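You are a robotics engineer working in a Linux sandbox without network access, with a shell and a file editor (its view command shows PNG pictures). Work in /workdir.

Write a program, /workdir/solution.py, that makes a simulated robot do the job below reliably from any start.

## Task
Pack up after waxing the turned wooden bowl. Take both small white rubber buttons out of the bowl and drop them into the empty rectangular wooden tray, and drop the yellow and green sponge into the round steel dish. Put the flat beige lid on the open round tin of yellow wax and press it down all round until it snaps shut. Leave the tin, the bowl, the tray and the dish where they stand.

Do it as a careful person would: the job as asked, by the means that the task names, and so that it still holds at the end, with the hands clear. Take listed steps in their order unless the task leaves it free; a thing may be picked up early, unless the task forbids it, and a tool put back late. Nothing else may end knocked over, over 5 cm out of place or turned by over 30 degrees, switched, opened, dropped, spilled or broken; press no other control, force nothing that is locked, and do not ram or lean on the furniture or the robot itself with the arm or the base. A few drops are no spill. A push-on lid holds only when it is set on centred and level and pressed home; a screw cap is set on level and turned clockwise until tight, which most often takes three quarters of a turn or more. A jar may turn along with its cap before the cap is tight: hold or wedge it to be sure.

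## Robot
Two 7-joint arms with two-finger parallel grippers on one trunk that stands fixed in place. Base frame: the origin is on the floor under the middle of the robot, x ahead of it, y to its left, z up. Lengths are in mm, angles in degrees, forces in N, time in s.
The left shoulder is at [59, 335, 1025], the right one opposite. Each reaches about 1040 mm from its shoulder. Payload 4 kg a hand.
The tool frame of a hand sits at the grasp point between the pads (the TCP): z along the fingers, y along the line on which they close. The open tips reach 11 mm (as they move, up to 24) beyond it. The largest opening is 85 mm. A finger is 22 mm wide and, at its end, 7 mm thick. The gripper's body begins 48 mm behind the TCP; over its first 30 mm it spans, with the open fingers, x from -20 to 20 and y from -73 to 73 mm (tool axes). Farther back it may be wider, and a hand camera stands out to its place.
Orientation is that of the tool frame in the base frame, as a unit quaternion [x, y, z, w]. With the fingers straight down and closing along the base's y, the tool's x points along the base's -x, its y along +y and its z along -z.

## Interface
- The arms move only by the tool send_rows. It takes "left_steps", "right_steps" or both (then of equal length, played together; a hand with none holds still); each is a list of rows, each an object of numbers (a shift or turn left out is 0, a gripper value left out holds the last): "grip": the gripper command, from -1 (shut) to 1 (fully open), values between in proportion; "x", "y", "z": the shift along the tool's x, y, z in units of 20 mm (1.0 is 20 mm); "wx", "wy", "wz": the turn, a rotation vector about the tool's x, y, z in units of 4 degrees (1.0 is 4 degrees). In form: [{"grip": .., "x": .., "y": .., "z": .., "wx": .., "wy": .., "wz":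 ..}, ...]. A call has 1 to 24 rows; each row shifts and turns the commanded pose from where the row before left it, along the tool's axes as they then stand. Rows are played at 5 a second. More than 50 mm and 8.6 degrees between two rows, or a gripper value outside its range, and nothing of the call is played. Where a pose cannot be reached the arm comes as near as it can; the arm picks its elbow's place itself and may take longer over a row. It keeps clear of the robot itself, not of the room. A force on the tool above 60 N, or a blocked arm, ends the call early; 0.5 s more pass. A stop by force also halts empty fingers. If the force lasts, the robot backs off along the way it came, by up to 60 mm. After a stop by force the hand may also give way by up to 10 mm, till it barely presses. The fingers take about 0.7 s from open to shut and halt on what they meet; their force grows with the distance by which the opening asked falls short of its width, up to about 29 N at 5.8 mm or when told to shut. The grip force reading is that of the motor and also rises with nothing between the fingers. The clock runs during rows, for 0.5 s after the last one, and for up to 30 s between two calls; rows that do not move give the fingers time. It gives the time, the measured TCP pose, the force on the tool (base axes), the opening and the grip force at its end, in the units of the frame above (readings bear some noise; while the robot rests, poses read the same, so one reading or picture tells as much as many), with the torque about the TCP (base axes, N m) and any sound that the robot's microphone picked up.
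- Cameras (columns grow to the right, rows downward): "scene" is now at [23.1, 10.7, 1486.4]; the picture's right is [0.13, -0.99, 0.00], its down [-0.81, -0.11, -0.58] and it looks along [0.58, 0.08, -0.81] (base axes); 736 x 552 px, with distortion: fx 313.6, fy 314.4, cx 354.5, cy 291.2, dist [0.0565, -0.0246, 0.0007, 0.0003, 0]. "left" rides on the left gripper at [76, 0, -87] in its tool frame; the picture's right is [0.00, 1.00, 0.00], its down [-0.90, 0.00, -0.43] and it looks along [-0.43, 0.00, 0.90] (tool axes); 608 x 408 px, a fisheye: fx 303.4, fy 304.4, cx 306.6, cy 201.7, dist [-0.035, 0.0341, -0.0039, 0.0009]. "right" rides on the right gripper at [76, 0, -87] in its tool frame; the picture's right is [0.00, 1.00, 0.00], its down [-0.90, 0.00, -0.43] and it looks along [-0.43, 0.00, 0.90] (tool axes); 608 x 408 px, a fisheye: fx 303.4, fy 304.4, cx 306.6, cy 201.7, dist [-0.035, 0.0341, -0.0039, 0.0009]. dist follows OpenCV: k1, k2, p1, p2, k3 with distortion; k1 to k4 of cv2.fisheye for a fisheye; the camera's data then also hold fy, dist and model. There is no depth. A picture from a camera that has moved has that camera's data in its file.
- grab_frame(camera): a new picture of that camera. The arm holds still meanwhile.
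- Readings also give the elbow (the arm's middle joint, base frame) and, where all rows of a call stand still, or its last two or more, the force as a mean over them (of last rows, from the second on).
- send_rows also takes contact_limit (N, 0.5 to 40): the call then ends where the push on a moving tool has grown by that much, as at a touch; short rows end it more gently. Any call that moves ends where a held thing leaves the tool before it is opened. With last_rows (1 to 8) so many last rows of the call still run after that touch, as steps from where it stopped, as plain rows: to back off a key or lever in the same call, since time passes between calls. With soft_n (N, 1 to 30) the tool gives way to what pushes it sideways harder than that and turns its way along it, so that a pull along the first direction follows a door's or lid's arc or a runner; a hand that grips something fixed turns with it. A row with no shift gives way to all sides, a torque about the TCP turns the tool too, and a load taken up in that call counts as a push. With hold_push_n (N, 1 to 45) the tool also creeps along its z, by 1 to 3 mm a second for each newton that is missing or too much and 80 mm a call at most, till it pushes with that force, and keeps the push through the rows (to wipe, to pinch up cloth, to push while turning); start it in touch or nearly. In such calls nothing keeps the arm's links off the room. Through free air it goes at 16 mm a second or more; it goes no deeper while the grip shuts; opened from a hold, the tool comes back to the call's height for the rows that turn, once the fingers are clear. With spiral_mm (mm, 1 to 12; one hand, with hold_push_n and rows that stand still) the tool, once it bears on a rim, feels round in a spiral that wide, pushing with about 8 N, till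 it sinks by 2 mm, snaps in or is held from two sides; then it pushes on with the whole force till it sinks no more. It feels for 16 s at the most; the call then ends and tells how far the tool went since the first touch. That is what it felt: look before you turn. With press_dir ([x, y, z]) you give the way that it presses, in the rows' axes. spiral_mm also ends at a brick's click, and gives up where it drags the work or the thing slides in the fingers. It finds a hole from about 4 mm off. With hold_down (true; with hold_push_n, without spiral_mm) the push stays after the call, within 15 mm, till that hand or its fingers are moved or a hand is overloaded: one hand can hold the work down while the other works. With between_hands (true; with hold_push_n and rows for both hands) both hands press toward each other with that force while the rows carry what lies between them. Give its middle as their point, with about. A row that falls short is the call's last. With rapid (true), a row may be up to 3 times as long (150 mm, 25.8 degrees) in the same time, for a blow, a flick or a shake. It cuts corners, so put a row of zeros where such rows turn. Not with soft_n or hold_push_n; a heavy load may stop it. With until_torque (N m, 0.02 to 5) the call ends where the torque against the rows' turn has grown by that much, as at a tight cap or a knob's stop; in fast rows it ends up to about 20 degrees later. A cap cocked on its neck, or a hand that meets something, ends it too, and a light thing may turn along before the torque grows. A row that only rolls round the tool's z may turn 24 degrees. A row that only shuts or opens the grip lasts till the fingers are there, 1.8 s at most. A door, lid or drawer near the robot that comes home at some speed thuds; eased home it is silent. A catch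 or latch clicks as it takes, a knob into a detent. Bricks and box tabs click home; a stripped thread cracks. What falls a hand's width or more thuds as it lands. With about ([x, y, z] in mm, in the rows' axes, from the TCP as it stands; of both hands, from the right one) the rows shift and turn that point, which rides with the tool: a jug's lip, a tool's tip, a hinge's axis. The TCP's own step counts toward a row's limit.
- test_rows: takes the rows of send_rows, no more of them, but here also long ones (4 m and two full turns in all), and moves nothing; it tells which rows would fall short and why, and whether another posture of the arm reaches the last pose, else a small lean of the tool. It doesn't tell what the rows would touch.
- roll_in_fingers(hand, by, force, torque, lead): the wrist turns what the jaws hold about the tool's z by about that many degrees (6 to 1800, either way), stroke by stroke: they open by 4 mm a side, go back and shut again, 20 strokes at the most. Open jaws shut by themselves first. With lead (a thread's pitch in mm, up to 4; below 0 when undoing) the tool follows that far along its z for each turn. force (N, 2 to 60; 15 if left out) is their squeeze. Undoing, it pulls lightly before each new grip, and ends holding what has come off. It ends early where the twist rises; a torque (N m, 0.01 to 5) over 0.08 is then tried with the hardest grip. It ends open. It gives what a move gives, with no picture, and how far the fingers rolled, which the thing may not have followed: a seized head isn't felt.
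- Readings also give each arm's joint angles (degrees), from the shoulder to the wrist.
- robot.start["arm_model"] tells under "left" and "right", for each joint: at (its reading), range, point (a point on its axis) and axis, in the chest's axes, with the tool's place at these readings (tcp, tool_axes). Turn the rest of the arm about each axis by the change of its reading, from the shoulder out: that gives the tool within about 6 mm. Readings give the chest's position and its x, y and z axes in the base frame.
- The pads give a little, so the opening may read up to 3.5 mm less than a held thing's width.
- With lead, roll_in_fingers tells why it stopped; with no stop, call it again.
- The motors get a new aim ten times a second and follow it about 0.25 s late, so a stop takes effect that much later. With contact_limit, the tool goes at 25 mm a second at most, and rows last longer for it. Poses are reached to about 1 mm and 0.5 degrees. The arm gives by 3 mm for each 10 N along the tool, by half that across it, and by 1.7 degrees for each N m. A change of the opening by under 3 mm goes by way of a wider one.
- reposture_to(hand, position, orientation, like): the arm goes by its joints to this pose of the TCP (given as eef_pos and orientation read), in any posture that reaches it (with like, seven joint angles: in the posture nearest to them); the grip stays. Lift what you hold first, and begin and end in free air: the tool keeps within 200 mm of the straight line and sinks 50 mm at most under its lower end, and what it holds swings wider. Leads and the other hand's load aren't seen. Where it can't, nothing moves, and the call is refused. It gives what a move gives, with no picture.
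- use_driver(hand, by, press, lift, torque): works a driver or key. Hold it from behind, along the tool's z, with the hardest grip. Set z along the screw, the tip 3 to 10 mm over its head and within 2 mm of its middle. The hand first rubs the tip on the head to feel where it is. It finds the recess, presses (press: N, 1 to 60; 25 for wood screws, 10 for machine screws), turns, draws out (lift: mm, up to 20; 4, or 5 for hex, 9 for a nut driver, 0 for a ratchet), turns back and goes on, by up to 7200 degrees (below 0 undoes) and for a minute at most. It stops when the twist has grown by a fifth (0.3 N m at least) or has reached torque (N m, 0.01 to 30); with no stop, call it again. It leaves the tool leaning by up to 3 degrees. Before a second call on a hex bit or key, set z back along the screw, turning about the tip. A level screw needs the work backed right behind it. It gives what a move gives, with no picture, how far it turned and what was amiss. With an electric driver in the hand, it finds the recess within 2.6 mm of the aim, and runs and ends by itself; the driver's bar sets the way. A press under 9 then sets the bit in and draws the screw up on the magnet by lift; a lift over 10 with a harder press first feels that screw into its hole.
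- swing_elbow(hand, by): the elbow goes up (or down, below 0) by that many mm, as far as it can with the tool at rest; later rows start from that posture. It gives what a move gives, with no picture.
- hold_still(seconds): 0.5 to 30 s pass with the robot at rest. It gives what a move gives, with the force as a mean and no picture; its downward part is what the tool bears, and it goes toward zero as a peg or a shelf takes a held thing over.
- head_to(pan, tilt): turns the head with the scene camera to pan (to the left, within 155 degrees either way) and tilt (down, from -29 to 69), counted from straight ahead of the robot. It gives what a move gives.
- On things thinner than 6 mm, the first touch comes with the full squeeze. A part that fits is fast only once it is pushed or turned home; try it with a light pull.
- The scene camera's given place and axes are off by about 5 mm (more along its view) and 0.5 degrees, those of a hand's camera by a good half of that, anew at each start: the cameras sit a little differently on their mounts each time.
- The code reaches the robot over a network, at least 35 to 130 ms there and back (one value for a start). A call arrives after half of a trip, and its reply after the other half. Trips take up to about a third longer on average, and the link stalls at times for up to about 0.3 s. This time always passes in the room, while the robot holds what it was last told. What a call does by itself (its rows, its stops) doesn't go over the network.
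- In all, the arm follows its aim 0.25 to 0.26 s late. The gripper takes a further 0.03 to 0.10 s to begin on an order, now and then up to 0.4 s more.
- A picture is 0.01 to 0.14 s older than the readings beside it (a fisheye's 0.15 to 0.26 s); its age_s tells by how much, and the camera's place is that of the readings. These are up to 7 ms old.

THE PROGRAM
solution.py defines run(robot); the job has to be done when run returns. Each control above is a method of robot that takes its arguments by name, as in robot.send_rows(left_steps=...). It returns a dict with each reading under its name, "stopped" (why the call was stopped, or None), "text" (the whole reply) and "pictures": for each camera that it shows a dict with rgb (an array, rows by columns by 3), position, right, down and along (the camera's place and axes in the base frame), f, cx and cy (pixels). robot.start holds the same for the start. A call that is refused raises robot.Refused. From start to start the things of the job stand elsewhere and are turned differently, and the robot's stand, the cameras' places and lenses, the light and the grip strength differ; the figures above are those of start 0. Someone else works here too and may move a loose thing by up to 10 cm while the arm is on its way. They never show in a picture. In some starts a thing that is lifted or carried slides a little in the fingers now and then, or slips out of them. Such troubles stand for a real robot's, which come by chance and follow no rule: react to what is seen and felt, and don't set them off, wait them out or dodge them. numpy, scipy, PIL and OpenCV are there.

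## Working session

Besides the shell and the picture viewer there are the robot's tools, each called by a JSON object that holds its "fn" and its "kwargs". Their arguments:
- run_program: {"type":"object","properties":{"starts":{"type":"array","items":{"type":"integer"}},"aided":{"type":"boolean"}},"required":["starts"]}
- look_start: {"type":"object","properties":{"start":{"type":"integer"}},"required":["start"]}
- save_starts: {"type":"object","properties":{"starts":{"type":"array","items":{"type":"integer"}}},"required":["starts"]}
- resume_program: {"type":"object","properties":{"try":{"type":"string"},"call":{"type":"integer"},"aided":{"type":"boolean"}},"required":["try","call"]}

Start 0 reads:
clock: 0.0
left_eef_pos: [406.3, 215.2, 1114.2]
left_orientation: [0.0, 1.0, 0.0, 0.0]
left_wrist_force: [0.1, 0.0, -0.2]
left_ft_torque: [0.01, 0.02, -0.02]
left_grip_width: 85.1
left_grasp_force: 0.1
left_joint angles: [-13.2, 9.6, -37.8, 85.5, 5.9, 86.8, 155.5]
left_elbow: [121.0, 353.1, 1442.7]
right_eef_pos: [330.6, -551.8, 1179.6]
right_orientation: [0.0, 1.0, 0.0, 0.0]
right_wrist_force: [0.2, -0.4, 0.8]
right_ft_torque: [0.0, 0.02, 0.01]
right_grip_width: 85.3
right_grasp_force: 0.1
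right_joint angles: [-5.6, 5.3, 38.8, 77.4, -3.3, 98.4, -136.2]
right_elbow: [104.3, -343.4, 1444.9]
chest position: [0.0, 0.1, 1024.8]
chest axes: [[1.0, -0.0002, 0.0], [0.0002, 1.0, 0.0], [0.0, 0.0, 1.0]]
head pan, tilt: [7.8, 54.4]
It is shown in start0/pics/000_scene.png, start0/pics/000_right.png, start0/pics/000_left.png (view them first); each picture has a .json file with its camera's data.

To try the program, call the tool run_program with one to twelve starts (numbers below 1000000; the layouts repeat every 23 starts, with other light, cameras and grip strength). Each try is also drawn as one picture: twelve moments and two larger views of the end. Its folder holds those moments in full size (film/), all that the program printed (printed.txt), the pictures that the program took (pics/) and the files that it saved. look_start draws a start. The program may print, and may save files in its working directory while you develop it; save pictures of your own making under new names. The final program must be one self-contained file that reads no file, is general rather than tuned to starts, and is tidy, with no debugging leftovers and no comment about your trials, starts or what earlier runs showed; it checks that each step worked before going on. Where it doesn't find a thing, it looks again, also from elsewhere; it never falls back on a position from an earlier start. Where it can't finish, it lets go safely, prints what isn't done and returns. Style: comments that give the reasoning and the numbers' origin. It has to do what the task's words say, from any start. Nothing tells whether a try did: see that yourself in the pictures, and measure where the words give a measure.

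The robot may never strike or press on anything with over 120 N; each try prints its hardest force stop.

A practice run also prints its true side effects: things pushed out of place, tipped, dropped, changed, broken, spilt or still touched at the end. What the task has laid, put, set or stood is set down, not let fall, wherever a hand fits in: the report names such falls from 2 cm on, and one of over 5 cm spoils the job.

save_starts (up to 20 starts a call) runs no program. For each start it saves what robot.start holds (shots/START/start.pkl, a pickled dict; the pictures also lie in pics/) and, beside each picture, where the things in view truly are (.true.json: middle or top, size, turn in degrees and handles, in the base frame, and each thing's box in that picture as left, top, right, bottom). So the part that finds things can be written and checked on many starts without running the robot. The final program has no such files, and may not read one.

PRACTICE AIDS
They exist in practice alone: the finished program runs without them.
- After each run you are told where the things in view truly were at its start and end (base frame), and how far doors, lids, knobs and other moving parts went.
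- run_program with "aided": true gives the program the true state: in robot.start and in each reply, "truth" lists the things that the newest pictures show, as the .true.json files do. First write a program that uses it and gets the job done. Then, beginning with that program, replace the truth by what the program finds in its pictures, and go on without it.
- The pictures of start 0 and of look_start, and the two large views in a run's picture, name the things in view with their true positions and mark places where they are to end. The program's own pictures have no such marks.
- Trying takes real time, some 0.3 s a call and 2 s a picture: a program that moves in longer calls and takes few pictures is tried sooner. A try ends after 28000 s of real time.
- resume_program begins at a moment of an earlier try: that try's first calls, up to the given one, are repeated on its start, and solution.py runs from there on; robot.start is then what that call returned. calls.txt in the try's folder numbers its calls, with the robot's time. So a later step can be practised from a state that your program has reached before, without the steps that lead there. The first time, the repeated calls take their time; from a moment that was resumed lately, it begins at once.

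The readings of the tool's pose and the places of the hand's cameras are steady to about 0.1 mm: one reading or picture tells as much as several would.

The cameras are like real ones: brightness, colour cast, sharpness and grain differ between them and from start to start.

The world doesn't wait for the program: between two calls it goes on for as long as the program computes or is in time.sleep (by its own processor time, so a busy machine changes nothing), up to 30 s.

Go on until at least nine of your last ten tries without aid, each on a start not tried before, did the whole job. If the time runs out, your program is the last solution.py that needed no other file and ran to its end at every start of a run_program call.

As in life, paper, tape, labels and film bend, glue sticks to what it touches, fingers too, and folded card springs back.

```bash
cd /workdir; ls -laR . | head -50; cat start0/pics/*.json; nproc; free -g; python3 -V; pip list 2>/dev/null
```

```text
.:
total 16
drwxr-xr-x  4 agent agent 4096 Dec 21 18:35 .
drwxr-xr-x 22 root  root  4096 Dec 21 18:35 ..
drwxr-xr-x  2 agent agent 4096 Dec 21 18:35 pics
drwxr-xr-x  3 agent agent 4096 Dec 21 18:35 start0

./pics:
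total 8
drwxr-xr-x 2 agent agent 4096 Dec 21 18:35 .
drwxr-xr-x 4 agent agent 4096 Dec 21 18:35 ..

./start0:
total 12
drwxr-xr-x 3 agent agent 4096 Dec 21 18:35 .
drwxr-xr-x 4 agent agent 4096 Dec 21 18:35 ..
drwxr-xr-x 2 agent agent 4096 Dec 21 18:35 pics

./start0/pics:
total 1132
drwxr-xr-x 2 agent agent   4096 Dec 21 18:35 .
drwxr-xr-x 3 agent agent   4096 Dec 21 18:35 ..
-rw-r--r-- 1 agent agent    270 Jan  1  1970 000_left.json
-rw-r--r-- 1 agent agent 306728 Jan  1  1970 000_left.png
-rw-r--r-- 1 agent agent    272 Jan  1  1970 000_right.json
-rw-r--r-- 1 agent agent 324275 Jan  1  1970 000_right.png
-rw-r--r-- 1 agent agent    271 Jan  1  1970 000_scene.json
-rw-r--r-- 1 agent agent 500287 Jan  1  1970 000_scene.png
{"position": [329.8, 215.9, 1201.0], "right": [0.0001, 1.0, -0.0007], "down": [0.9024, 0.0002, 0.4309], "along": [0.4309, -0.0007, -0.9024], "f": 303.4, "cx": 306.6, "cy": 201.7, "fy": 304.4, "dist": [-0.035, 0.0341, -0.0039, 0.0009], "model": "fisheye", "age_s": 0.164}{"position": [254.8, -552.1, 1266.7], "right": [-0.0003, 1.0, -0.0006], "down": [0.9024, 0.0005, 0.4308], "along": [0.4308, -0.0004, -0.9024], "f": 303.4, "cx": 306.6, "cy": 201.7, "fy": 304.4, "dist": [-0.035, 0.0341, -0.0039, 0.0009], "model": "fisheye", "age_s": 0.214}{"position": [23.1, 10.7, 1486.4], "right": [0.1349, -0.9909, 0.0], "down": [-0.8058, -0.1097, -0.582], "along": [0.5767, 0.0785, -0.8132], "f": 313.6, "cx": 354.5, "cy": 291.2, "fy": 314.4, "dist": [0.0565, -0.0246, 0.0007, 0.0003, 0], "model": "radial", "age_s": 0.028}2
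               total        used        free      shared  buff/cache   available
Mem:               3           0           3           0           0           3
Swap:              0           0           0
Python 3.13.15
```

View /workdir/start0/pics/000_scene.png

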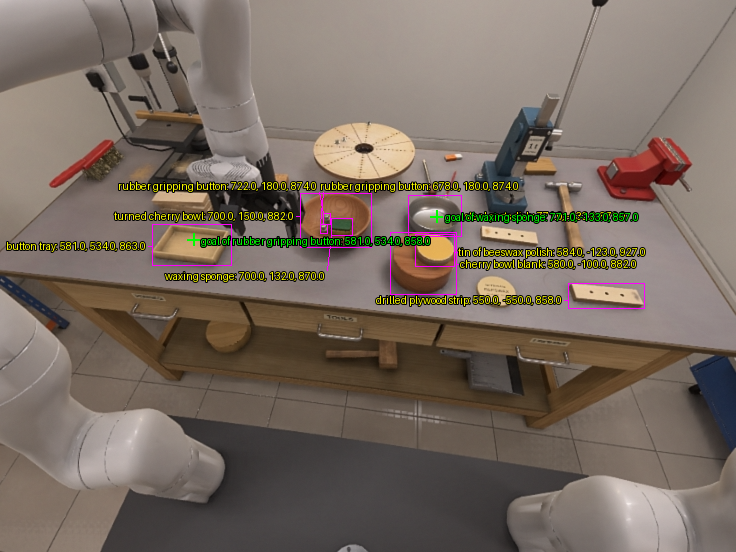

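View /workdir/start0/pics/000_left.png

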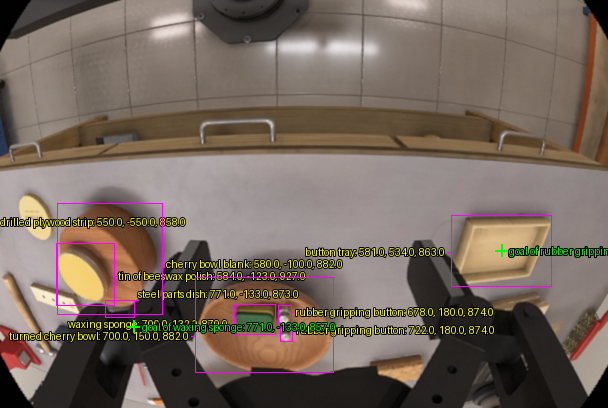

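View /workdir/start0/pics/000_right.png

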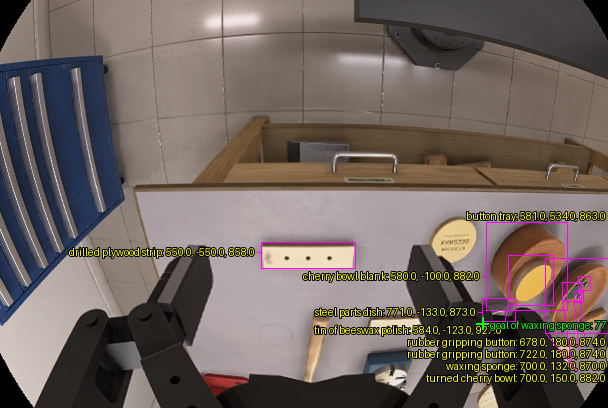

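{"fn": "save_starts", "kwargs": {"starts": [0,1,2,3,4,5,6,7,8,9,10,11,12,13,14,15,16,17,18,19]}}

```text
shots/0: start.pkl, pics/000_scene.true.json, pics/000_right.true.json, pics/000_left.true.json
shots/1: start.pkl, pics/000_scene.true.json, pics/000_right.true.json, pics/000_left.true.json
shots/2: start.pkl, pics/000_scene.true.json, pics/000_right.true.json, pics/000_left.true.json
shots/3: start.pkl, pics/000_scene.true.json, pics/000_right.true.json, pics/000_left.true.json
shots/4: start.pkl, pics/000_scene.true.json, pics/000_right.true.json, pics/000_left.true.json
shots/5: start.pkl, pics/000_scene.true.json, pics/000_right.true.json, pics/000_left.true.json
shots/6: start.pkl, pics/000_scene.true.json, pics/000_right.true.json, pics/000_left.true.json
shots/7: start.pkl, pics/000_scene.true.json, pics/000_right.true.json, pics/000_left.true.json
shots/8: start.pkl, pics/000_scene.true.json, pics/000_right.true.json, pics/000_left.true.json
shots/9: start.pkl, pics/000_scene.true.json, pics/000_right.true.json, pics/000_left.true.json
shots/10: start.pkl, pics/000_scene.true.json, pics/000_right.true.json, pics/000_left.true.json
shots/11: start.pkl, pics/000_scene.true.json, pics/000_right.true.json, pics/000_left.true.json
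shots/12: start.pkl, pics/000_scene.true.json, pics/000_right.true.json, pics/000_left.true.json
shots/13: start.pkl, pics/000_scene.true.json, pics/000_right.true.json, pics/000_left.true.json
shots/14: start.pkl, pics/000_scene.true.json, pics/000_right.true.json, pics/000_left.true.json
shots/15: start.pkl, pics/000_scene.true.json, pics/000_right.true.json, pics/000_left.true.json
shots/16: start.pkl, pics/000_scene.true.json, pics/000_right.true.json, pics/000_left.true.json
shots/17: start.pkl, pics/000_scene.true.json, pics/000_right.true.json, pics/000_left.true.json
shots/18: start.pkl, pics/000_scene.true.json, pics/000_right.true.json, pics/000_left.true.json
shots/19: start.pkl, pics/000_scene.true.json, pics/000_right.true.json, pics/000_left.true.json
```

```bash
cd /workdir; ls; ls shots shots/0 shots/0/pics; cat shots/0/pics/*scene.true.json; python3 -c "
import numpy, scipy, cv2, PIL; print(numpy.__version__, scipy.__version__, cv2.__version__, PIL.__version__)
import pickle
d=pickle.load(open('shots/0/start.pkl','rb'))
for k,v in d.items():
    if k!='pictures': print(k, v)
    else:
        for c,p in v.items(): print(c, {a:(b if a!='rgb' else b.shape) for a,b in p.items()})
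"; python3 -c "import torch" ; python3 -c "import sklearn"; python3 -c "import matplotlib"; which gcc g++
```

```text
pics
shots
start0
shots:
0
1
10
11
12
13
14
15
16
17
18
19
2
3
4
5
6
7
8
9

shots/0:
pics
start.pkl

shots/0/pics:
000_left.json
000_left.png
000_left.true.json
000_right.json
000_right.png
000_right.true.json
000_scene.json
000_scene.png
000_scene.true.json
{"time_s": 0.0, "things": [{"name": "tin of beeswax polish", "centre": [584.0, -123.0, 927.0], "size": [90.0, 90.0, 23.0], "yaw": -99.0, "tilt": 0, "foot_top_z": [915.0, 938.0], "box": [415, 234, 454, 266]}, {"name": "rubber gripping button", "centre": [678.0, 180.0, 874.0], "size": [19.0, 19.0, 34.0], "yaw": -90.0, "tilt": 0, "foot_top_z": [857.0, 891.0], "box": [320, 224, 327, 233]}, {"name": "button tray", "centre": [581.0, 534.0, 863.0], "size": [170.0, 110.0, 26.0], "yaw": 89.0, "tilt": 0, "foot_top_z": [850.0, 876.0], "box": [152, 224, 231, 265]}, {"name": "rubber gripping button", "centre": [722.0, 180.0, 874.0], "size": [19.0, 19.0, 34.0], "yaw": -90.0, "tilt": 0, "foot_top_z": [857.0, 891.0], "box": [323, 213, 330, 224]}, {"name": "waxing sponge", "centre": [700.0, 132.0, 870.0], "corners": [[720.0, 105.0, 868.0], [720.0, 159.0, 868.0], [680.0, 159.0, 868.0], [680.0, 105.0, 868.0]], "top_z": 883.0, "box": [331, 218, 352, 235]}, {"name": "steel parts dish", "centre": [771.0, -133.0, 873.0], "size": [152.0, 148.0, 45.0], "yaw": -115.0, "tilt": 0, "foot_top_z": [850.0, 895.0], "box": [408, 195, 461, 236]}, {"name": "turned cherry bowl", "centre": [700.0, 150.0, 882.0], "size": [204.0, 199.0, 63.0], "yaw": -90.0, "tilt": 0, "foot_top_z": [850.0, 913.0], "box": [300, 193, 371, 247]}, {"name": "drilled plywood strip", "centre": [550.0, -550.0, 858.0], "size": [150.0, 45.0, 15.0], "yaw": -90.0, "tilt":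 0, "foot_top_z": [850.0, 865.0], "box": [568, 283, 644, 308]}, {"name": "cherry bowl blank", "centre": [580.0, -100.0, 882.0], "size": [159.0, 159.0, 65.0], "yaw": -90.0, "tilt": 0, "foot_top_z": [850.0, 915.0], "box": [390, 232, 456, 294]}]}2.3.5 1.16.1 4.12.0 12.3.0
stopped None
text clock: 0.0
left_eef_pos: [406.3, 215.2, 1114.2]
left_orientation: [0.0, 1.0, 0.0, 0.0]
left_wrist_force: [0.1, 0.0, -0.2]
left_ft_torque: [0.01, 0.02, -0.02]
left_grip_width: 85.1
left_grasp_force: 0.1
left_joint angles: [-13.2, 9.6, -37.8, 85.5, 5.9, 86.8, 155.5]
left_elbow: [121.0, 353.1, 1442.7]
right_eef_pos: [330.6, -551.8, 1179.6]
right_orientation: [0.0, 1.0, 0.0, 0.0]
right_wrist_force: [0.2, -0.4, 0.8]
right_ft_torque: [0.0, 0.02, 0.01]
right_grip_width: 85.3
right_grasp_force: 0.1
right_joint angles: [-5.6, 5.3, 38.8, 77.4, -3.3, 98.4, -136.2]
right_elbow: [104.3, -343.4, 1444.9]
chest position: [0.0, 0.1, 1024.8]
chest axes: [[1.0, -0.0002, 0.0], [0.0002, 1.0, 0.0], [0.0, 0.0, 1.0]]
head pan, tilt: [7.8, 54.4]
clock 0.0
left_eef_pos [406.3, 215.2, 1114.2]
left_orientation [0.0, 1.0, 0.0, 0.0]
left_wrist_force [0.1, 0.0, -0.2]
left_ft_torque [0.01, 0.02, -0.02]
left_grip_width 85.1
left_grasp_force 0.1
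left_joint angles [-13.2, 9.6, -37.8, 85.5, 5.9, 86.8, 155.5]
left_elbow [121.0, 353.1, 1442.7]
right_eef_pos [330.6, -551.8, 1179.6]
right_orientation [0.0, 1.0, 0.0, 0.0]
right_wrist_force [0.2, -0.4, 0.8]
right_ft_torque [0.0, 0.02, 0.01]
right_grip_width 85.3
right_grasp_force 0.1
right_joint angles [-5.6, 5.3, 38.8, 77.4, -3.3, 98.4, -136.2]
right_elbow [104.3, -343.4, 1444.9]
chest position [0.0, 0.1, 1024.8]
chest axes [[1.0, -0.0002, 0.0], [0.0002, 1.0, 0.0], [0.0, 0.0, 1.0]]
head pan, tilt [7.8, 54.4]
scene {'position': array([  23.1,   10.7, 1486.4]), 'right': array([ 0.1349, -0.9909,  0.    ]), 'down': array([-0.8058, -0.1097, -0.582 ]), 'along': array([ 0.5767,  0.0785, -0.8132]), 'f': 313.6, 'cx': 354.5, 'cy': 291.2, 'fy': 314.4, 'dist': array([ 0.0565, -0.0246,  0.0007,  0.0003,  0.    ]), 'model': 'radial', 'age_s': 0.028, 'rgb': (552, 736, 3)}
right {'position': array([ 254.8, -552.1, 1266.7]), 'right': array([-3.e-04,  1.e+00, -6.e-04]), 'down': array([9.024e-01, 5.000e-04, 4.308e-01]), 'along': array([ 4.308e-01, -4.000e-04, -9.024e-01]), 'f': 303.4, 'cx': 306.6, 'cy': 201.7, 'fy': 304.4, 'dist': array([-0.035 ,  0.0341, -0.0039,  0.0009]), 'model': 'fisheye', 'age_s': 0.214, 'rgb': (408, 608, 3)}
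left {'position': array([ 329.8,  215.9, 1201. ]), 'right': array([ 1.e-04,  1.e+00, -7.e-04]), 'down': array([9.024e-01, 2.000e-04, 4.309e-01]), 'along': array([ 4.309e-01, -7.000e-04, -9.024e-01]), 'f': 303.4, 'cx': 306.6, 'cy': 201.7, 'fy': 304.4, 'dist': array([-0.035 ,  0.0341, -0.0039,  0.0009]), 'model': 'fisheye', 'age_s': 0.164, 'rgb': (408, 608, 3)}
arm_model {'left': {'at': [-13.2, 9.63, -37.75, 85.54, 5.88, 86.82, 155.52], 'range': [[-175.0, 175.0], [-126.0, 126.0], [-175.0, 175.0], [2.0, 145.0], [-175.0, 175.0], [-117.0, 117.0], [-175.0, 175.0]], 'point': [[60.0, 330.0, -128.4], [58.8, 335.2, 0.0], [91.6, 349.5, 207.4], [123.3, 351.7, 415.5], [310.1, 259.7, 404.6], [406.2, 215.7, 398.8], [406.2, 215.5, 231.3]], 'axis': [[0.0, 0.0, -1.0], [-0.2283, 0.9736, 0.0], [0.1629, 0.0382, 0.9859], [0.4072, 0.9076, -0.1025], [0.9086, -0.4139, -0.0553], [0.4146, 0.91, -0.0001], [0.0001, -0.0002, -1.0]], 'slides': [False, False, False, False, False, False, False], 'tcp': [406.2, 215.4, 89.3], 'tool_axes': [[-1.0, 0.0001, -0.0001], [0.0001, 1.0, -0.0002], [0.0001, -0.0002, -1.0]]}, 'right': {'at': [-5.64, 5.28, 38.81, 77.45, -3.35, 98.41, -136.15], 'range': [[-175.0, 175.0], [-126.0, 126.0], [-175.0, 175.0], [2.0, 145.0], [-175.0, 175.0], [-117.0, 117.0], [-175.0, 175.0]], 'point': [[60.0, -330.0, -128.4], [59.5, -335.4, 0.0], [78.1, -343.6, 209.5], [101.8, -341.0, 418.6], [255.0, -479.2, 448.8], [330.7, -551.7, 464.3], [330.8, -551.6, 296.8]], 'axis': [[0.0, 0.0, 1.0], [0.0983, 0.9952, 0.0], [-0.0916, 0.0091, -0.9958], [0.6977, 0.7141, -0.0577], [-0.7135, 0.6852, -0.1464], [0.6927, 0.7212, 0.0], [-0.0002, 0.0001, 1.0]], 'slides': [False, False, False, False, False, False, False], 'tcp': [330.9, -551.6, 154.8], 'tool_axes': [[-1.0, 0.0, -0.0002], [0.0, 1.0, -0.0001], [0.0002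, -0.0001, -1.0]]}}Traceback (most recent call last):
  File "<string>", line 1, in <module>
    import torch
ModuleNotFoundError: No module named 'torch'
Traceback (most recent call last):
  File "<string>", line 1, in <module>
    import sklearn
ModuleNotFoundError: No module named 'sklearn'
Traceback (most recent call last):
  File "<string>", line 1, in <module>
    import matplotlib
ModuleNotFoundError: No module named 'matplotlib'
which: no gcc in (/usr/local/sbin:/usr/local/bin:/usr/sbin:/usr/bin:/sbin:/bin)
which: no g++ in (/usr/local/sbin:/usr/local/bin:/usr/sbin:/usr/bin:/sbin:/bin)
```

{"fn": "save_starts", "kwargs": {"starts": [20,21,22,23,24,25,26,27,28,29,30,31,32,33,34,35,36,37,38,39]}}

```text
shots/20: start.pkl, pics/000_scene.true.json, pics/000_right.true.json, pics/000_left.true.json
shots/21: start.pkl, pics/000_scene.true.json, pics/000_right.true.json, pics/000_left.true.json
shots/22: start.pkl, pics/000_scene.true.json, pics/000_right.true.json, pics/000_left.true.json
shots/23: start.pkl, pics/000_scene.true.json, pics/000_right.true.json, pics/000_left.true.json
shots/24: start.pkl, pics/000_scene.true.json, pics/000_right.true.json, pics/000_left.true.json
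shots/25: start.pkl, pics/000_scene.true.json, pics/000_right.true.json, pics/000_left.true.json
shots/26: start.pkl, pics/000_scene.true.json, pics/000_right.true.json, pics/000_left.true.json
shots/27: start.pkl, pics/000_scene.true.json, pics/000_right.true.json, pics/000_left.true.json
shots/28: start.pkl, pics/000_scene.true.json, pics/000_right.true.json, pics/000_left.true.json
shots/29: start.pkl, pics/000_scene.true.json, pics/000_right.true.json, pics/000_left.true.json
shots/30: start.pkl, pics/000_scene.true.json, pics/000_right.true.json, pics/000_left.true.json
shots/31: start.pkl, pics/000_scene.true.json, pics/000_right.true.json, pics/000_left.true.json
shots/32: start.pkl, pics/000_scene.true.json, pics/000_right.true.json, pics/000_left.true.json
shots/33: start.pkl, pics/000_scene.true.json, pics/000_right.true.json, pics/000_left.true.json
shots/34: start.pkl, pics/000_scene.true.json, pics/000_right.true.json, pics/000_left.true.json
shots/35: start.pkl, pics/000_scene.true.json, pics/000_right.true.json, pics/000_left.true.json
shots/36: start.pkl, pics/000_scene.true.json, pics/000_right.true.json, pics/000_left.true.json
shots/37: start.pkl, pics/000_scene.true.json, pics/000_right.true.json, pics/000_left.true.json
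shots/38: start.pkl, pics/000_scene.true.json, pics/000_right.true.json, pics/000_left.true.json
shots/39: start.pkl, pics/000_scene.true.json, pics/000_right.true.json, pics/000_left.true.json
```

```bash
cd /workdir; mkdir -p dev view; cat > dev/tab.py <<'E'
import json,glob,pickle,sys
for s in range(int(sys.argv[1]),int(sys.argv[2])):
    th={}
    for c in ['scene','left','right']:
        for t in json.load(open(f'shots/{s}/pics/000_{c}.true.json'))['things']:
            th[(t['name'],tuple(t['centre']))]=t
    d=pickle.load(open(f'shots/{s}/start.pkl','rb'))
    print('==',s,d['left_eef_pos'],d['right_eef_pos'],d['head pan, tilt'],d['chest position'], d['pictures']['scene']['position'])
    for k in sorted(th):
        t=th[k]; print('   ',t['name'],t['centre'],t.get('size'),t.get('yaw'),t.get('tilt'),t.get('foot_top_z'),t.get('corners',''),t.get('top_z',''))
E
python3 dev/tab.py 0 20
```

```text
== 0 [406.3, 215.2, 1114.2] [330.6, -551.8, 1179.6] [7.8, 54.4] [0.0, 0.1, 1024.8] [  23.1   10.7 1486.4]
    button tray [581.0, 534.0, 863.0] [170.0, 110.0, 26.0] 89.0 0 [850.0, 876.0]  
    cherry bowl blank [580.0, -100.0, 882.0] [159.0, 159.0, 65.0] -90.0 0 [850.0, 915.0]  
    drilled plywood strip [550.0, -550.0, 858.0] [150.0, 45.0, 15.0] -90.0 0 [850.0, 865.0]  
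    rubber gripping button [678.0, 180.0, 874.0] [19.0, 19.0, 34.0] -90.0 0 [857.0, 891.0]  
    rubber gripping button [722.0, 180.0, 874.0] [19.0, 19.0, 34.0] -90.0 0 [857.0, 891.0]  
    steel parts dish [771.0, -133.0, 873.0] [152.0, 148.0, 45.0] -115.0 0 [850.0, 895.0]  
    tin of beeswax polish [584.0, -123.0, 927.0] [90.0, 90.0, 23.0] -99.0 0 [915.0, 938.0]  
    turned cherry bowl [700.0, 150.0, 882.0] [204.0, 199.0, 63.0] -90.0 0 [850.0, 913.0]  
    waxing sponge [700.0, 132.0, 870.0] None None None None [[720.0, 105.0, 868.0], [720.0, 159.0, 868.0], [680.0, 159.0, 868.0], [680.0, 105.0, 868.0]] 883.0
== 1 [349.8, 137.7, 1191.3] [341.4, -158.5, 1210.9] [9.0, 43.3] [0.0, 0.1, 1024.7] [  28.1   13.4 1508.8]
    button tray [601.0, 391.0, 863.0] [170.0, 110.0, 26.0] -70.0 0 [850.0, 876.0]  
    rubber gripping button [778.0, 130.0, 874.0] [19.0, 19.0, 34.0] -90.0 0 [857.0, 891.0]  
    rubber gripping button [822.0, 130.0, 874.0] [19.0, 19.0, 34.0] -90.0 0 [857.0, 891.0]  
    steel parts dish [880.0, -170.0, 873.0] [152.0, 148.0, 45.0] -90.0 0 [850.0, 895.0]  
    tin of beeswax polish [663.0, -154.0, 927.0] [90.0, 90.0, 23.0] -178.0 0 [915.0, 938.0]  
    waxing sponge [800.0, 82.0, 870.0] None None None None [[820.0, 55.0, 868.0], [820.0, 109.0, 868.0], [780.0, 109.0, 868.0], [780.0, 55.0, 868.0]] 883.0
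== 2 [334.8, 171.5, 1181.7] [340.2, -160.4, 1188.0] [9.2, 46.5] [-0.0, -0.0, 1024.8] [  25.5   13.3 1504.2]
    button tray [641.0, 402.0, 863.0] [170.0, 110.0, 26.0] 91.0 0 [850.0, 876.0]  
    cherry bowl blank [630.0, -150.0, 882.0] [159.0, 159.0, 65.0] -90.0 0 [850.0, 915.0]  
    rubber gripping button [728.0, 130.0, 874.0] [19.0, 19.0, 34.0] -90.0 0 [857.0, 891.0]  
    rubber gripping button [772.0, 130.0, 874.0] [19.0, 19.0, 34.0] -90.0 0 [857.0, 891.0]  
    steel parts dish [802.0, -113.0, 873.0] [152.0, 148.0, 45.0] -90.0 0 [850.0, 895.0]  
    tin of beeswax polish [645.0, -148.0, 927.0] [90.0, 90.0, 23.0] 96.0 0 [915.0, 938.0]  
    wax tin lid [580.0, -340.0, 855.0] [94.0, 94.0, 10.0] -90.0 0 [850.0, 860.0]  
    waxing sponge [750.0, 82.0, 870.0] None None None None [[770.0, 55.0, 868.0], [770.0, 109.0, 868.0], [730.0, 109.0, 868.0], [730.0, 55.0, 868.0]] 883.0
== 3 [433.2, 153.6, 1086.3] [429.7, -164.2, 1150.4] [5.3, 48.4] [-0.0, 0.0, 1024.9] [  24.5    7.4 1501.5]
    button tray [627.0, 396.0, 863.0] [170.0, 110.0, 26.0] 160.0 0 [850.0, 876.0]  
    cherry bowl blank [630.0, -150.0, 882.0] [159.0, 159.0, 65.0] -90.0 0 [850.0, 915.0]  
    rubber gripping button [728.0, 130.0, 874.0] [19.0, 19.0, 34.0] -90.0 0 [857.0, 891.0]  
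    rubber gripping button [772.0, 130.0, 874.0] [19.0, 19.0, 34.0] -90.0 0 [857.0, 891.0]  
    steel parts dish [830.0, -170.0, 873.0] [152.0, 148.0, 45.0] -90.0 0 [850.0, 895.0]  
    tin of beeswax polish [609.0, -129.0, 927.0] [90.0, 90.0, 23.0] -88.0 0 [915.0, 938.0]  
    turned cherry bowl [750.0, 100.0, 882.0] [204.0, 199.0, 63.0] -90.0 0 [850.0, 913.0]  
    wax tin lid [580.0, -340.0, 855.0] [94.0, 94.0, 10.0] -90.0 0 [850.0, 860.0]  
    waxing sponge [750.0, 82.0, 870.0] None None None None [[770.0, 55.0, 868.0], [770.0, 109.0, 868.0], [730.0, 109.0, 868.0], [730.0, 55.0, 868.0]] 883.0
== 4 [411.6, 205.5, 1107.8] [431.5, -158.3, 1110.6] [18.5, 37.8] [0.0, 0.1, 1024.9] [  28.6   28.3 1517.2]
    button tray [635.0, 584.0, 863.0] [170.0, 110.0, 26.0] -107.0 0 [850.0, 876.0]  
    cherry bowl blank [680.0, -100.0, 882.0] [159.0, 159.0, 65.0] -90.0 0 [850.0, 915.0]  
    rubber gripping button [778.0, 180.0, 874.0] [19.0, 19.0, 34.0] -90.0 0 [857.0, 891.0]  
    rubber gripping button [822.0, 180.0, 874.0] [19.0, 19.0, 34.0] -90.0 0 [857.0, 891.0]  
    steel parts dish [858.0, -71.0, 873.0] [152.0, 148.0, 45.0] 81.0 0 [850.0, 895.0]  
    tin of beeswax polish [674.0, -77.0, 927.0] [90.0, 90.0, 23.0] 9.0 0 [915.0, 938.0]  
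    wax tin lid [630.0, -290.0, 855.0] [94.0, 94.0, 10.0] -90.0 0 [850.0, 860.0]  
    waxing sponge [800.0, 132.0, 870.0] None None None None [[820.0, 105.0, 868.0], [820.0, 159.0, 868.0], [780.0, 159.0, 868.0], [780.0, 105.0, 868.0]] 883.0
== 5 [411.1, 205.7, 1158.0] [328.8, -554.0, 1154.0] [9.4, 32.8] [0.1, -0.0, 1024.9] [  35.    15.  1525.2]
    button tray [692.0, 447.0, 863.0] [170.0, 110.0, 26.0] -1.0 0 [850.0, 876.0]  
    drilled plywood strip [600.0, -550.0, 858.0] [150.0, 45.0, 15.0] -90.0 0 [850.0, 865.0]  
    rubber gripping button [728.0, 180.0, 874.0] [19.0, 19.0, 34.0] -90.0 0 [857.0, 891.0]  
    rubber gripping button [772.0, 180.0, 874.0] [19.0, 19.0, 34.0] -90.0 0 [857.0, 891.0]  
    steel parts dish [830.0, -120.0, 873.0] [152.0, 148.0, 45.0] -90.0 0 [850.0, 895.0]  
    tin of beeswax polish [628.0, -96.0, 927.0] [90.0, 90.0, 23.0] -147.0 0 [915.0, 938.0]  
    turned cherry bowl [750.0, 150.0, 882.0] [204.0, 199.0, 63.0] -90.0 0 [850.0, 913.0]  
    waxing sponge [750.0, 132.0, 870.0] None None None None [[770.0, 105.0, 868.0], [770.0, 159.0, 868.0], [730.0, 159.0, 868.0], [730.0, 105.0, 868.0]] 883.0
== 6 [360.5, 107.3, 1163.0] [327.9, -184.3, 1184.5] [5.7, 38.0] [-0.1, 0.1, 1024.8] [  32.7    8.9 1516.9]
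    button tray [691.0, 347.0, 863.0] [170.0, 110.0, 26.0] 21.0 0 [850.0, 876.0]  
    cherry bowl blank [630.0, -150.0, 882.0] [159.0, 159.0, 65.0] -90.0 0 [850.0, 915.0]  
    rubber gripping button [728.0, 130.0, 874.0] [19.0, 19.0, 34.0] -90.0 0 [857.0, 891.0]  
    rubber gripping button [772.0, 130.0, 874.0] [19.0, 19.0, 34.0] -90.0 0 [857.0, 891.0]  
    steel parts dish [818.0, -197.0, 873.0] [152.0, 148.0, 45.0] 83.0 0 [850.0, 895.0]  
    tin of beeswax polish [650.0, -146.0, 927.0] [90.0, 90.0, 23.0] -10.0 0 [915.0, 938.0]  
    wax tin lid [580.0, -340.0, 855.0] [94.0, 94.0, 10.0] -90.0 0 [850.0, 860.0]  
    waxing sponge [750.0, 82.0, 870.0] None None None None [[770.0, 55.0, 868.0], [770.0, 109.0, 868.0], [730.0, 109.0, 868.0], [730.0, 55.0, 868.0]] 883.0
== 7 [334.0, 173.1, 1207.6] [422.2, -182.0, 1086.7] [10.7, 49.4] [0.0, 0.1, 1025.0] [  22.5   14.9 1500.1]
    button tray [559.0, 512.0, 863.0] [170.0, 110.0, 26.0] 49.0 0 [850.0, 876.0]  
    cherry bowl blank [580.0, -150.0, 882.0] [159.0, 159.0, 65.0] -90.0 0 [850.0, 915.0]  
    drilled plywood strip [735.0, -400.0, 858.0] [150.0, 45.0, 15.0] -94.0 0 [850.0, 865.0]  
    rubber gripping button [678.0, 130.0, 874.0] [19.0, 19.0, 34.0] -90.0 0 [857.0, 891.0]  
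    rubber gripping button [722.0, 130.0, 874.0] [19.0, 19.0, 34.0] -90.0 0 [857.0, 891.0]  
    steel parts dish [780.0, -170.0, 873.0] [152.0, 148.0, 45.0] -90.0 0 [850.0, 895.0]  
    tin of beeswax polish [601.0, -139.0, 927.0] [90.0, 90.0, 23.0] 73.0 0 [915.0, 938.0]  
    turned cherry bowl [700.0, 100.0, 882.0] [204.0, 199.0, 63.0] -90.0 0 [850.0, 913.0]  
    wax tin lid [530.0, -340.0, 855.0] [94.0, 94.0, 10.0] -90.0 0 [850.0, 860.0]  
    waxing sponge [700.0, 82.0, 870.0] None None None None [[720.0, 55.0, 868.0], [720.0, 109.0, 868.0], [680.0, 109.0, 868.0], [680.0, 55.0, 868.0]] 883.0
== 8 [411.9, 204.4, 1168.4] [306.9, -577.1, 1162.0] [7.6, 40.3] [-0.0, 0.1, 1024.9] [  30.7   11.6 1513.4]
    button tray [559.0, 380.0, 863.0] [170.0, 110.0, 26.0] 70.0 0 [850.0, 876.0]  
    drilled plywood strip [600.0, -600.0, 858.0] [150.0, 45.0, 15.0] -90.0 0 [850.0, 865.0]  
    rubber gripping button [728.0, 130.0, 874.0] [19.0, 19.0, 34.0] -90.0 0 [857.0, 891.0]  
    rubber gripping button [772.0, 130.0, 874.0] [19.0, 19.0, 34.0] -90.0 0 [857.0, 891.0]  
    steel parts dish [812.0, -211.0, 873.0] [152.0, 148.0, 45.0] -95.0 0 [850.0, 895.0]  
    tin of beeswax polish [654.0, -157.0, 927.0] [90.0, 90.0, 23.0] 162.0 0 [915.0, 938.0]  
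    waxing sponge [750.0, 82.0, 870.0] None None None None [[770.0, 55.0, 868.0], [770.0, 109.0, 868.0], [730.0, 109.0, 868.0], [730.0, 55.0, 868.0]] 883.0
== 9 [357.4, 117.8, 1184.0] [330.5, -179.6, 1185.0] [5.6, 40.4] [-0.1, -0.1, 1024.6] [  31.1    8.6 1513.3]
    button tray [607.0, 406.0, 863.0] [170.0, 110.0, 26.0] 96.0 0 [850.0, 876.0]  
    cherry bowl blank [580.0, -150.0, 882.0] [159.0, 159.0, 65.0] -90.0 0 [850.0, 915.0]  
    rubber gripping button [678.0, 130.0, 874.0] [19.0, 19.0, 34.0] -90.0 0 [857.0, 891.0]  
    rubber gripping button [722.0, 130.0, 874.0] [19.0, 19.0, 34.0] -90.0 0 [857.0, 891.0]  
    steel parts dish [765.0, -149.0, 873.0] [152.0, 148.0, 45.0] 165.0 0 [850.0, 895.0]  
    tin of beeswax polish [596.0, -142.0, 927.0] [90.0, 90.0, 23.0] 62.0 0 [915.0, 938.0]  
    wax tin lid [530.0, -340.0, 855.0] [94.0, 94.0, 10.0] -90.0 0 [850.0, 860.0]  
    waxing sponge [700.0, 82.0, 870.0] None None None None [[720.0, 55.0, 868.0], [720.0, 109.0, 868.0], [680.0, 109.0, 868.0], [680.0, 55.0, 868.0]] 883.0
== 10 [351.3, 134.5, 1190.5] [440.3, -132.7, 1140.6] [11.0, 44.2] [-0.0, 0.0, 1024.9] [  26.9   16.  1507.5]
    button tray [603.0, 400.0, 863.0] [170.0, 110.0, 26.0] 83.0 0 [850.0, 876.0]  
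    cherry bowl blank [680.0, -100.0, 882.0] [159.0, 159.0, 65.0] -90.0 0 [850.0, 915.0]  
    rubber gripping button [778.0, 180.0, 874.0] [19.0, 19.0, 34.0] -90.0 0 [857.0, 891.0]  
    rubber gripping button [822.0, 180.0, 874.0] [19.0, 19.0, 34.0] -90.0 0 [857.0, 891.0]  
    steel parts dish [882.0, -151.0, 873.0] [152.0, 148.0, 45.0] 179.0 0 [850.0, 895.0]  
    tin of beeswax polish [675.0, -82.0, 927.0] [90.0, 90.0, 23.0] -27.0 0 [915.0, 938.0]  
    wax tin lid [630.0, -290.0, 855.0] [94.0, 94.0, 10.0] -90.0 0 [850.0, 860.0]  
    waxing sponge [800.0, 132.0, 870.0] None None None None [[820.0, 105.0, 868.0], [820.0, 159.0, 868.0], [780.0, 159.0, 868.0], [780.0, 105.0, 868.0]] 883.0
== 11 [434.0, 151.1, 1147.0] [416.3, -195.4, 1136.4] [10.3, 44.3] [-0.1, 0.2, 1024.8] [  27.1   15.1 1507.4]
    button tray [596.0, 416.0, 863.0] [170.0, 110.0, 26.0] 106.0 0 [850.0, 876.0]  
    cherry bowl blank [630.0, -150.0, 882.0] [159.0, 159.0, 65.0] -90.0 0 [850.0, 915.0]  
    rubber gripping button [728.0, 130.0, 874.0] [19.0, 19.0, 34.0] -90.0 0 [857.0, 891.0]  
    rubber gripping button [772.0, 130.0, 874.0] [19.0, 19.0, 34.0] -90.0 0 [857.0, 891.0]  
    steel parts dish [812.0, -180.0, 873.0] [152.0, 148.0, 45.0] 84.0 0 [850.0, 895.0]  
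    tin of beeswax polish [611.0, -138.0, 927.0] [90.0, 90.0, 23.0] 85.0 0 [915.0, 938.0]  
    turned cherry bowl [750.0, 100.0, 882.0] [204.0, 199.0, 63.0] -90.0 0 [850.0, 913.0]  
    wax tin lid [580.0, -340.0, 855.0] [94.0, 94.0, 10.0] -90.0 0 [850.0, 860.0]  
    waxing sponge [750.0, 82.0, 870.0] None None None None [[770.0, 55.0, 868.0], [770.0, 109.0, 868.0], [730.0, 109.0, 868.0], [730.0, 55.0, 868.0]] 883.0
== 12 [347.3, 144.5, 1181.7] [297.8, -586.8, 1156.5] [4.6, 36.5] [0.1, 0.1, 1025.0] [  33.8    7.2 1519.3]
    button tray [616.0, 362.0, 863.0] [170.0, 110.0, 26.0] -82.0 0 [850.0, 876.0]  
    drilled plywood strip [600.0, -650.0, 858.0] [150.0, 45.0, 15.0] -90.0 0 [850.0, 865.0]  
    rubber gripping button [728.0, 80.0, 874.0] [19.0, 19.0, 34.0] -90.0 0 [857.0, 891.0]  
    rubber gripping button [772.0, 80.0, 874.0] [19.0, 19.0, 34.0] -90.0 0 [857.0, 891.0]  
    steel parts dish [836.0, -154.0, 873.0] [152.0, 148.0, 45.0] -1.0 0 [850.0, 895.0]  
    tin of beeswax polish [634.0, -201.0, 927.0] [90.0, 90.0, 23.0] -138.0 0 [915.0, 938.0]  
    waxing sponge [750.0, 32.0, 870.0] None None None None [[770.0, 5.0, 868.0], [770.0, 59.0, 868.0], [730.0, 59.0, 868.0], [730.0, 5.0, 868.0]] 883.0
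== 13 [441.2, 129.2, 1133.7] [407.6, -212.8, 1154.9] [-2.9, 47.7] [-0.1, 0.2, 1024.9] [  25.4   -4.1 1502.5]
    button tray [627.0, 354.0, 863.0] [170.0, 110.0, 26.0] -104.0 0 [850.0, 876.0]  
    cherry bowl blank [580.0, -150.0, 882.0] [159.0, 159.0, 65.0] -90.0 0 [850.0, 915.0]  
    rubber gripping button [678.0, 130.0, 874.0] [19.0, 19.0, 34.0] -90.0 0 [857.0, 891.0]  
    rubber gripping button [722.0, 130.0, 874.0] [19.0, 19.0, 34.0] -90.0 0 [857.0, 891.0]  
    steel parts dish [780.0, -170.0, 873.0] [152.0, 148.0, 45.0] -90.0 0 [850.0, 895.0]  
    tin of beeswax polish [555.0, -150.0, 927.0] [90.0, 90.0, 23.0] -90.0 0 [915.0, 938.0]  
    turned cherry bowl [700.0, 100.0, 882.0] [204.0, 199.0, 63.0] -90.0 0 [850.0, 913.0]  
    wax tin lid [530.0, -340.0, 855.0] [94.0, 94.0, 10.0] -90.0 0 [850.0, 860.0]  
    waxing sponge [700.0, 82.0, 870.0] None None None None [[720.0, 55.0, 868.0], [720.0, 109.0, 868.0], [680.0, 109.0, 868.0], [680.0, 55.0, 868.0]] 883.0
== 14 [353.2, 128.7, 1185.8] [323.1, -558.9, 1128.8] [17.8, 47.5] [0.1, 0.1, 1024.8] [  21.7   24.9 1502.7]
    button tray [584.0, 462.0, 863.0] [170.0, 110.0, 26.0] 78.0 0 [850.0, 876.0]  
    drilled plywood strip [650.0, -550.0, 858.0] [150.0, 45.0, 15.0] -90.0 0 [850.0, 865.0]  
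    rubber gripping button [778.0, 180.0, 874.0] [19.0, 19.0, 34.0] -90.0 0 [857.0, 891.0]  
    rubber gripping button [822.0, 180.0, 874.0] [19.0, 19.0, 34.0] -90.0 0 [857.0, 891.0]  
    steel parts dish [887.0, -175.0, 873.0] [152.0, 148.0, 45.0] -2.0 0 [850.0, 895.0]  
    tin of beeswax polish [702.0, -111.0, 927.0] [90.0, 90.0, 23.0] -176.0 0 [915.0, 938.0]  
    waxing sponge [800.0, 132.0, 870.0] None None None None [[820.0, 105.0, 868.0], [820.0, 159.0, 868.0], [780.0, 159.0, 868.0], [780.0, 105.0, 868.0]] 883.0
== 15 [359.2, 111.8, 1162.6] [293.8, -589.3, 1169.5] [-2.5, 43.6] [-0.1, 0.1, 1024.7] [  28.9   -3.7 1508.4]
    button tray [556.0, 371.0, 863.0] [170.0, 110.0, 26.0] 45.0 0 [850.0, 876.0]  
    drilled plywood strip [600.0, -650.0, 858.0] [150.0, 45.0, 15.0] -90.0 0 [850.0, 865.0]  
    rubber gripping button [728.0, 80.0, 874.0] [19.0, 19.0, 34.0] -90.0 0 [857.0, 891.0]  
    rubber gripping button [772.0, 80.0, 874.0] [19.0, 19.0, 34.0] -90.0 0 [857.0, 891.0]  
    steel parts dish [823.0, -231.0, 873.0] [152.0, 148.0, 45.0] 14.0 0 [850.0, 895.0]  
    tin of beeswax polish [643.0, -189.0, 927.0] [90.0, 90.0, 23.0] -22.0 0 [915.0, 938.0]  
    waxing sponge [750.0, 32.0, 870.0] None None None None [[770.0, 5.0, 868.0], [770.0, 59.0, 868.0], [730.0, 59.0, 868.0], [730.0, 5.0, 868.0]] 883.0
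== 16 [337.8, 165.6, 1186.6] [311.6, -571.7, 1158.0] [5.0, 32.7] [0.0, -0.1, 1025.0] [  35.9    8.  1525.4]
    button tray [589.0, 441.0, 863.0] [170.0, 110.0, 26.0] -93.0 0 [850.0, 876.0]  
    drilled plywood strip [600.0, -600.0, 858.0] [150.0, 45.0, 15.0] -90.0 0 [850.0, 865.0]  
    rubber gripping button [728.0, 130.0, 874.0] [19.0, 19.0, 34.0] -90.0 0 [857.0, 891.0]  
    rubber gripping button [772.0, 130.0, 874.0] [19.0, 19.0, 34.0] -90.0 0 [857.0, 891.0]  
    steel parts dish [819.0, -153.0, 873.0] [152.0, 148.0, 45.0] 13.0 0 [850.0, 895.0]  
    tin of beeswax polish [644.0, -158.0, 927.0] [90.0, 90.0, 23.0] 164.0 0 [915.0, 938.0]  
    waxing sponge [750.0, 82.0, 870.0] None None None None [[770.0, 55.0, 868.0], [770.0, 109.0, 868.0], [730.0, 109.0, 868.0], [730.0, 55.0, 868.0]] 883.0
== 17 [344.5, 151.4, 1173.5] [332.4, -175.9, 1211.7] [6.1, 43.0] [-0.1, 0.1, 1024.7] [  28.9    9.1 1509.3]
    button tray [609.0, 329.0, 863.0] [170.0, 110.0, 26.0] -93.0 0 [850.0, 876.0]  
    rubber gripping button [778.0, 80.0, 874.0] [19.0, 19.0, 34.0] -90.0 0 [857.0, 891.0]  
    rubber gripping button [822.0, 80.0, 874.0] [19.0, 19.0, 34.0] -90.0 0 [857.0, 891.0]  
    steel parts dish [871.0, -207.0, 873.0] [152.0, 148.0, 45.0] 179.0 0 [850.0, 895.0]  
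    tin of beeswax polish [684.0, -179.0, 927.0] [90.0, 90.0, 23.0] -156.0 0 [915.0, 938.0]  
    waxing sponge [800.0, 32.0, 870.0] None None None None [[820.0, 5.0, 868.0], [820.0, 59.0, 868.0], [780.0, 59.0, 868.0], [780.0, 5.0, 868.0]] 883.0
== 18 [334.2, 172.4, 1202.9] [314.7, -569.9, 1160.4] [8.4, 34.5] [0.0, 0.1, 1025.0] [  34.2   13.4 1522.4]
    button tray [643.0, 482.0, 863.0] [170.0, 110.0, 26.0] 144.0 0 [850.0, 876.0]  
    drilled plywood strip [600.0, -600.0, 858.0] [150.0, 45.0, 15.0] -90.0 0 [850.0, 865.0]  
    rubber gripping button [728.0, 130.0, 874.0] [19.0, 19.0, 34.0] -90.0 0 [857.0, 891.0]  
    rubber gripping button [772.0, 130.0, 874.0] [19.0, 19.0, 34.0] -90.0 0 [857.0, 891.0]  
    steel parts dish [818.0, -188.0, 873.0] [152.0, 148.0, 45.0] 8.0 0 [850.0, 895.0]  
    tin of beeswax polish [645.0, -151.0, 927.0] [90.0, 90.0, 23.0] 65.0 0 [915.0, 938.0]  
    waxing sponge [750.0, 82.0, 870.0] None None None None [[770.0, 55.0, 868.0], [770.0, 109.0, 868.0], [730.0, 109.0, 868.0], [730.0, 55.0, 868.0]] 883.0
== 19 [368.3, 75.9, 1131.0] [326.3, -187.0, 1205.4] [-1.5, 36.6] [0.1, -0.0, 1024.8] [  34.    -2.4 1519.1]
    button tray [622.0, 301.0, 863.0] [170.0, 110.0, 26.0] 175.0 0 [850.0, 876.0]  
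    cherry bowl blank [580.0, -200.0, 882.0] [159.0, 159.0, 65.0] -90.0 0 [850.0, 915.0]  
    rubber gripping button [678.0, 80.0, 874.0] [19.0, 19.0, 34.0] -90.0 0 [857.0, 891.0]  
    rubber gripping button [722.0, 80.0, 874.0] [19.0, 19.0, 34.0] -90.0 0 [857.0, 891.0]  
    steel parts dish [783.0, -206.0, 873.0] [152.0, 148.0, 45.0] 103.0 0 [850.0, 895.0]  
    tin of beeswax polish [603.0, -205.0, 927.0] [90.0, 90.0, 23.0] 12.0 0 [915.0, 938.0]  
    turned cherry bowl [700.0, 50.0, 882.0] [204.0, 199.0, 63.0] -90.0 0 [850.0, 913.0]  
    waxing sponge [700.0, 32.0, 870.0] None None None None [[720.0, 5.0, 868.0], [720.0, 59.0, 868.0], [680.0, 59.0, 868.0], [680.0, 5.0, 868.0]] 883.0
```

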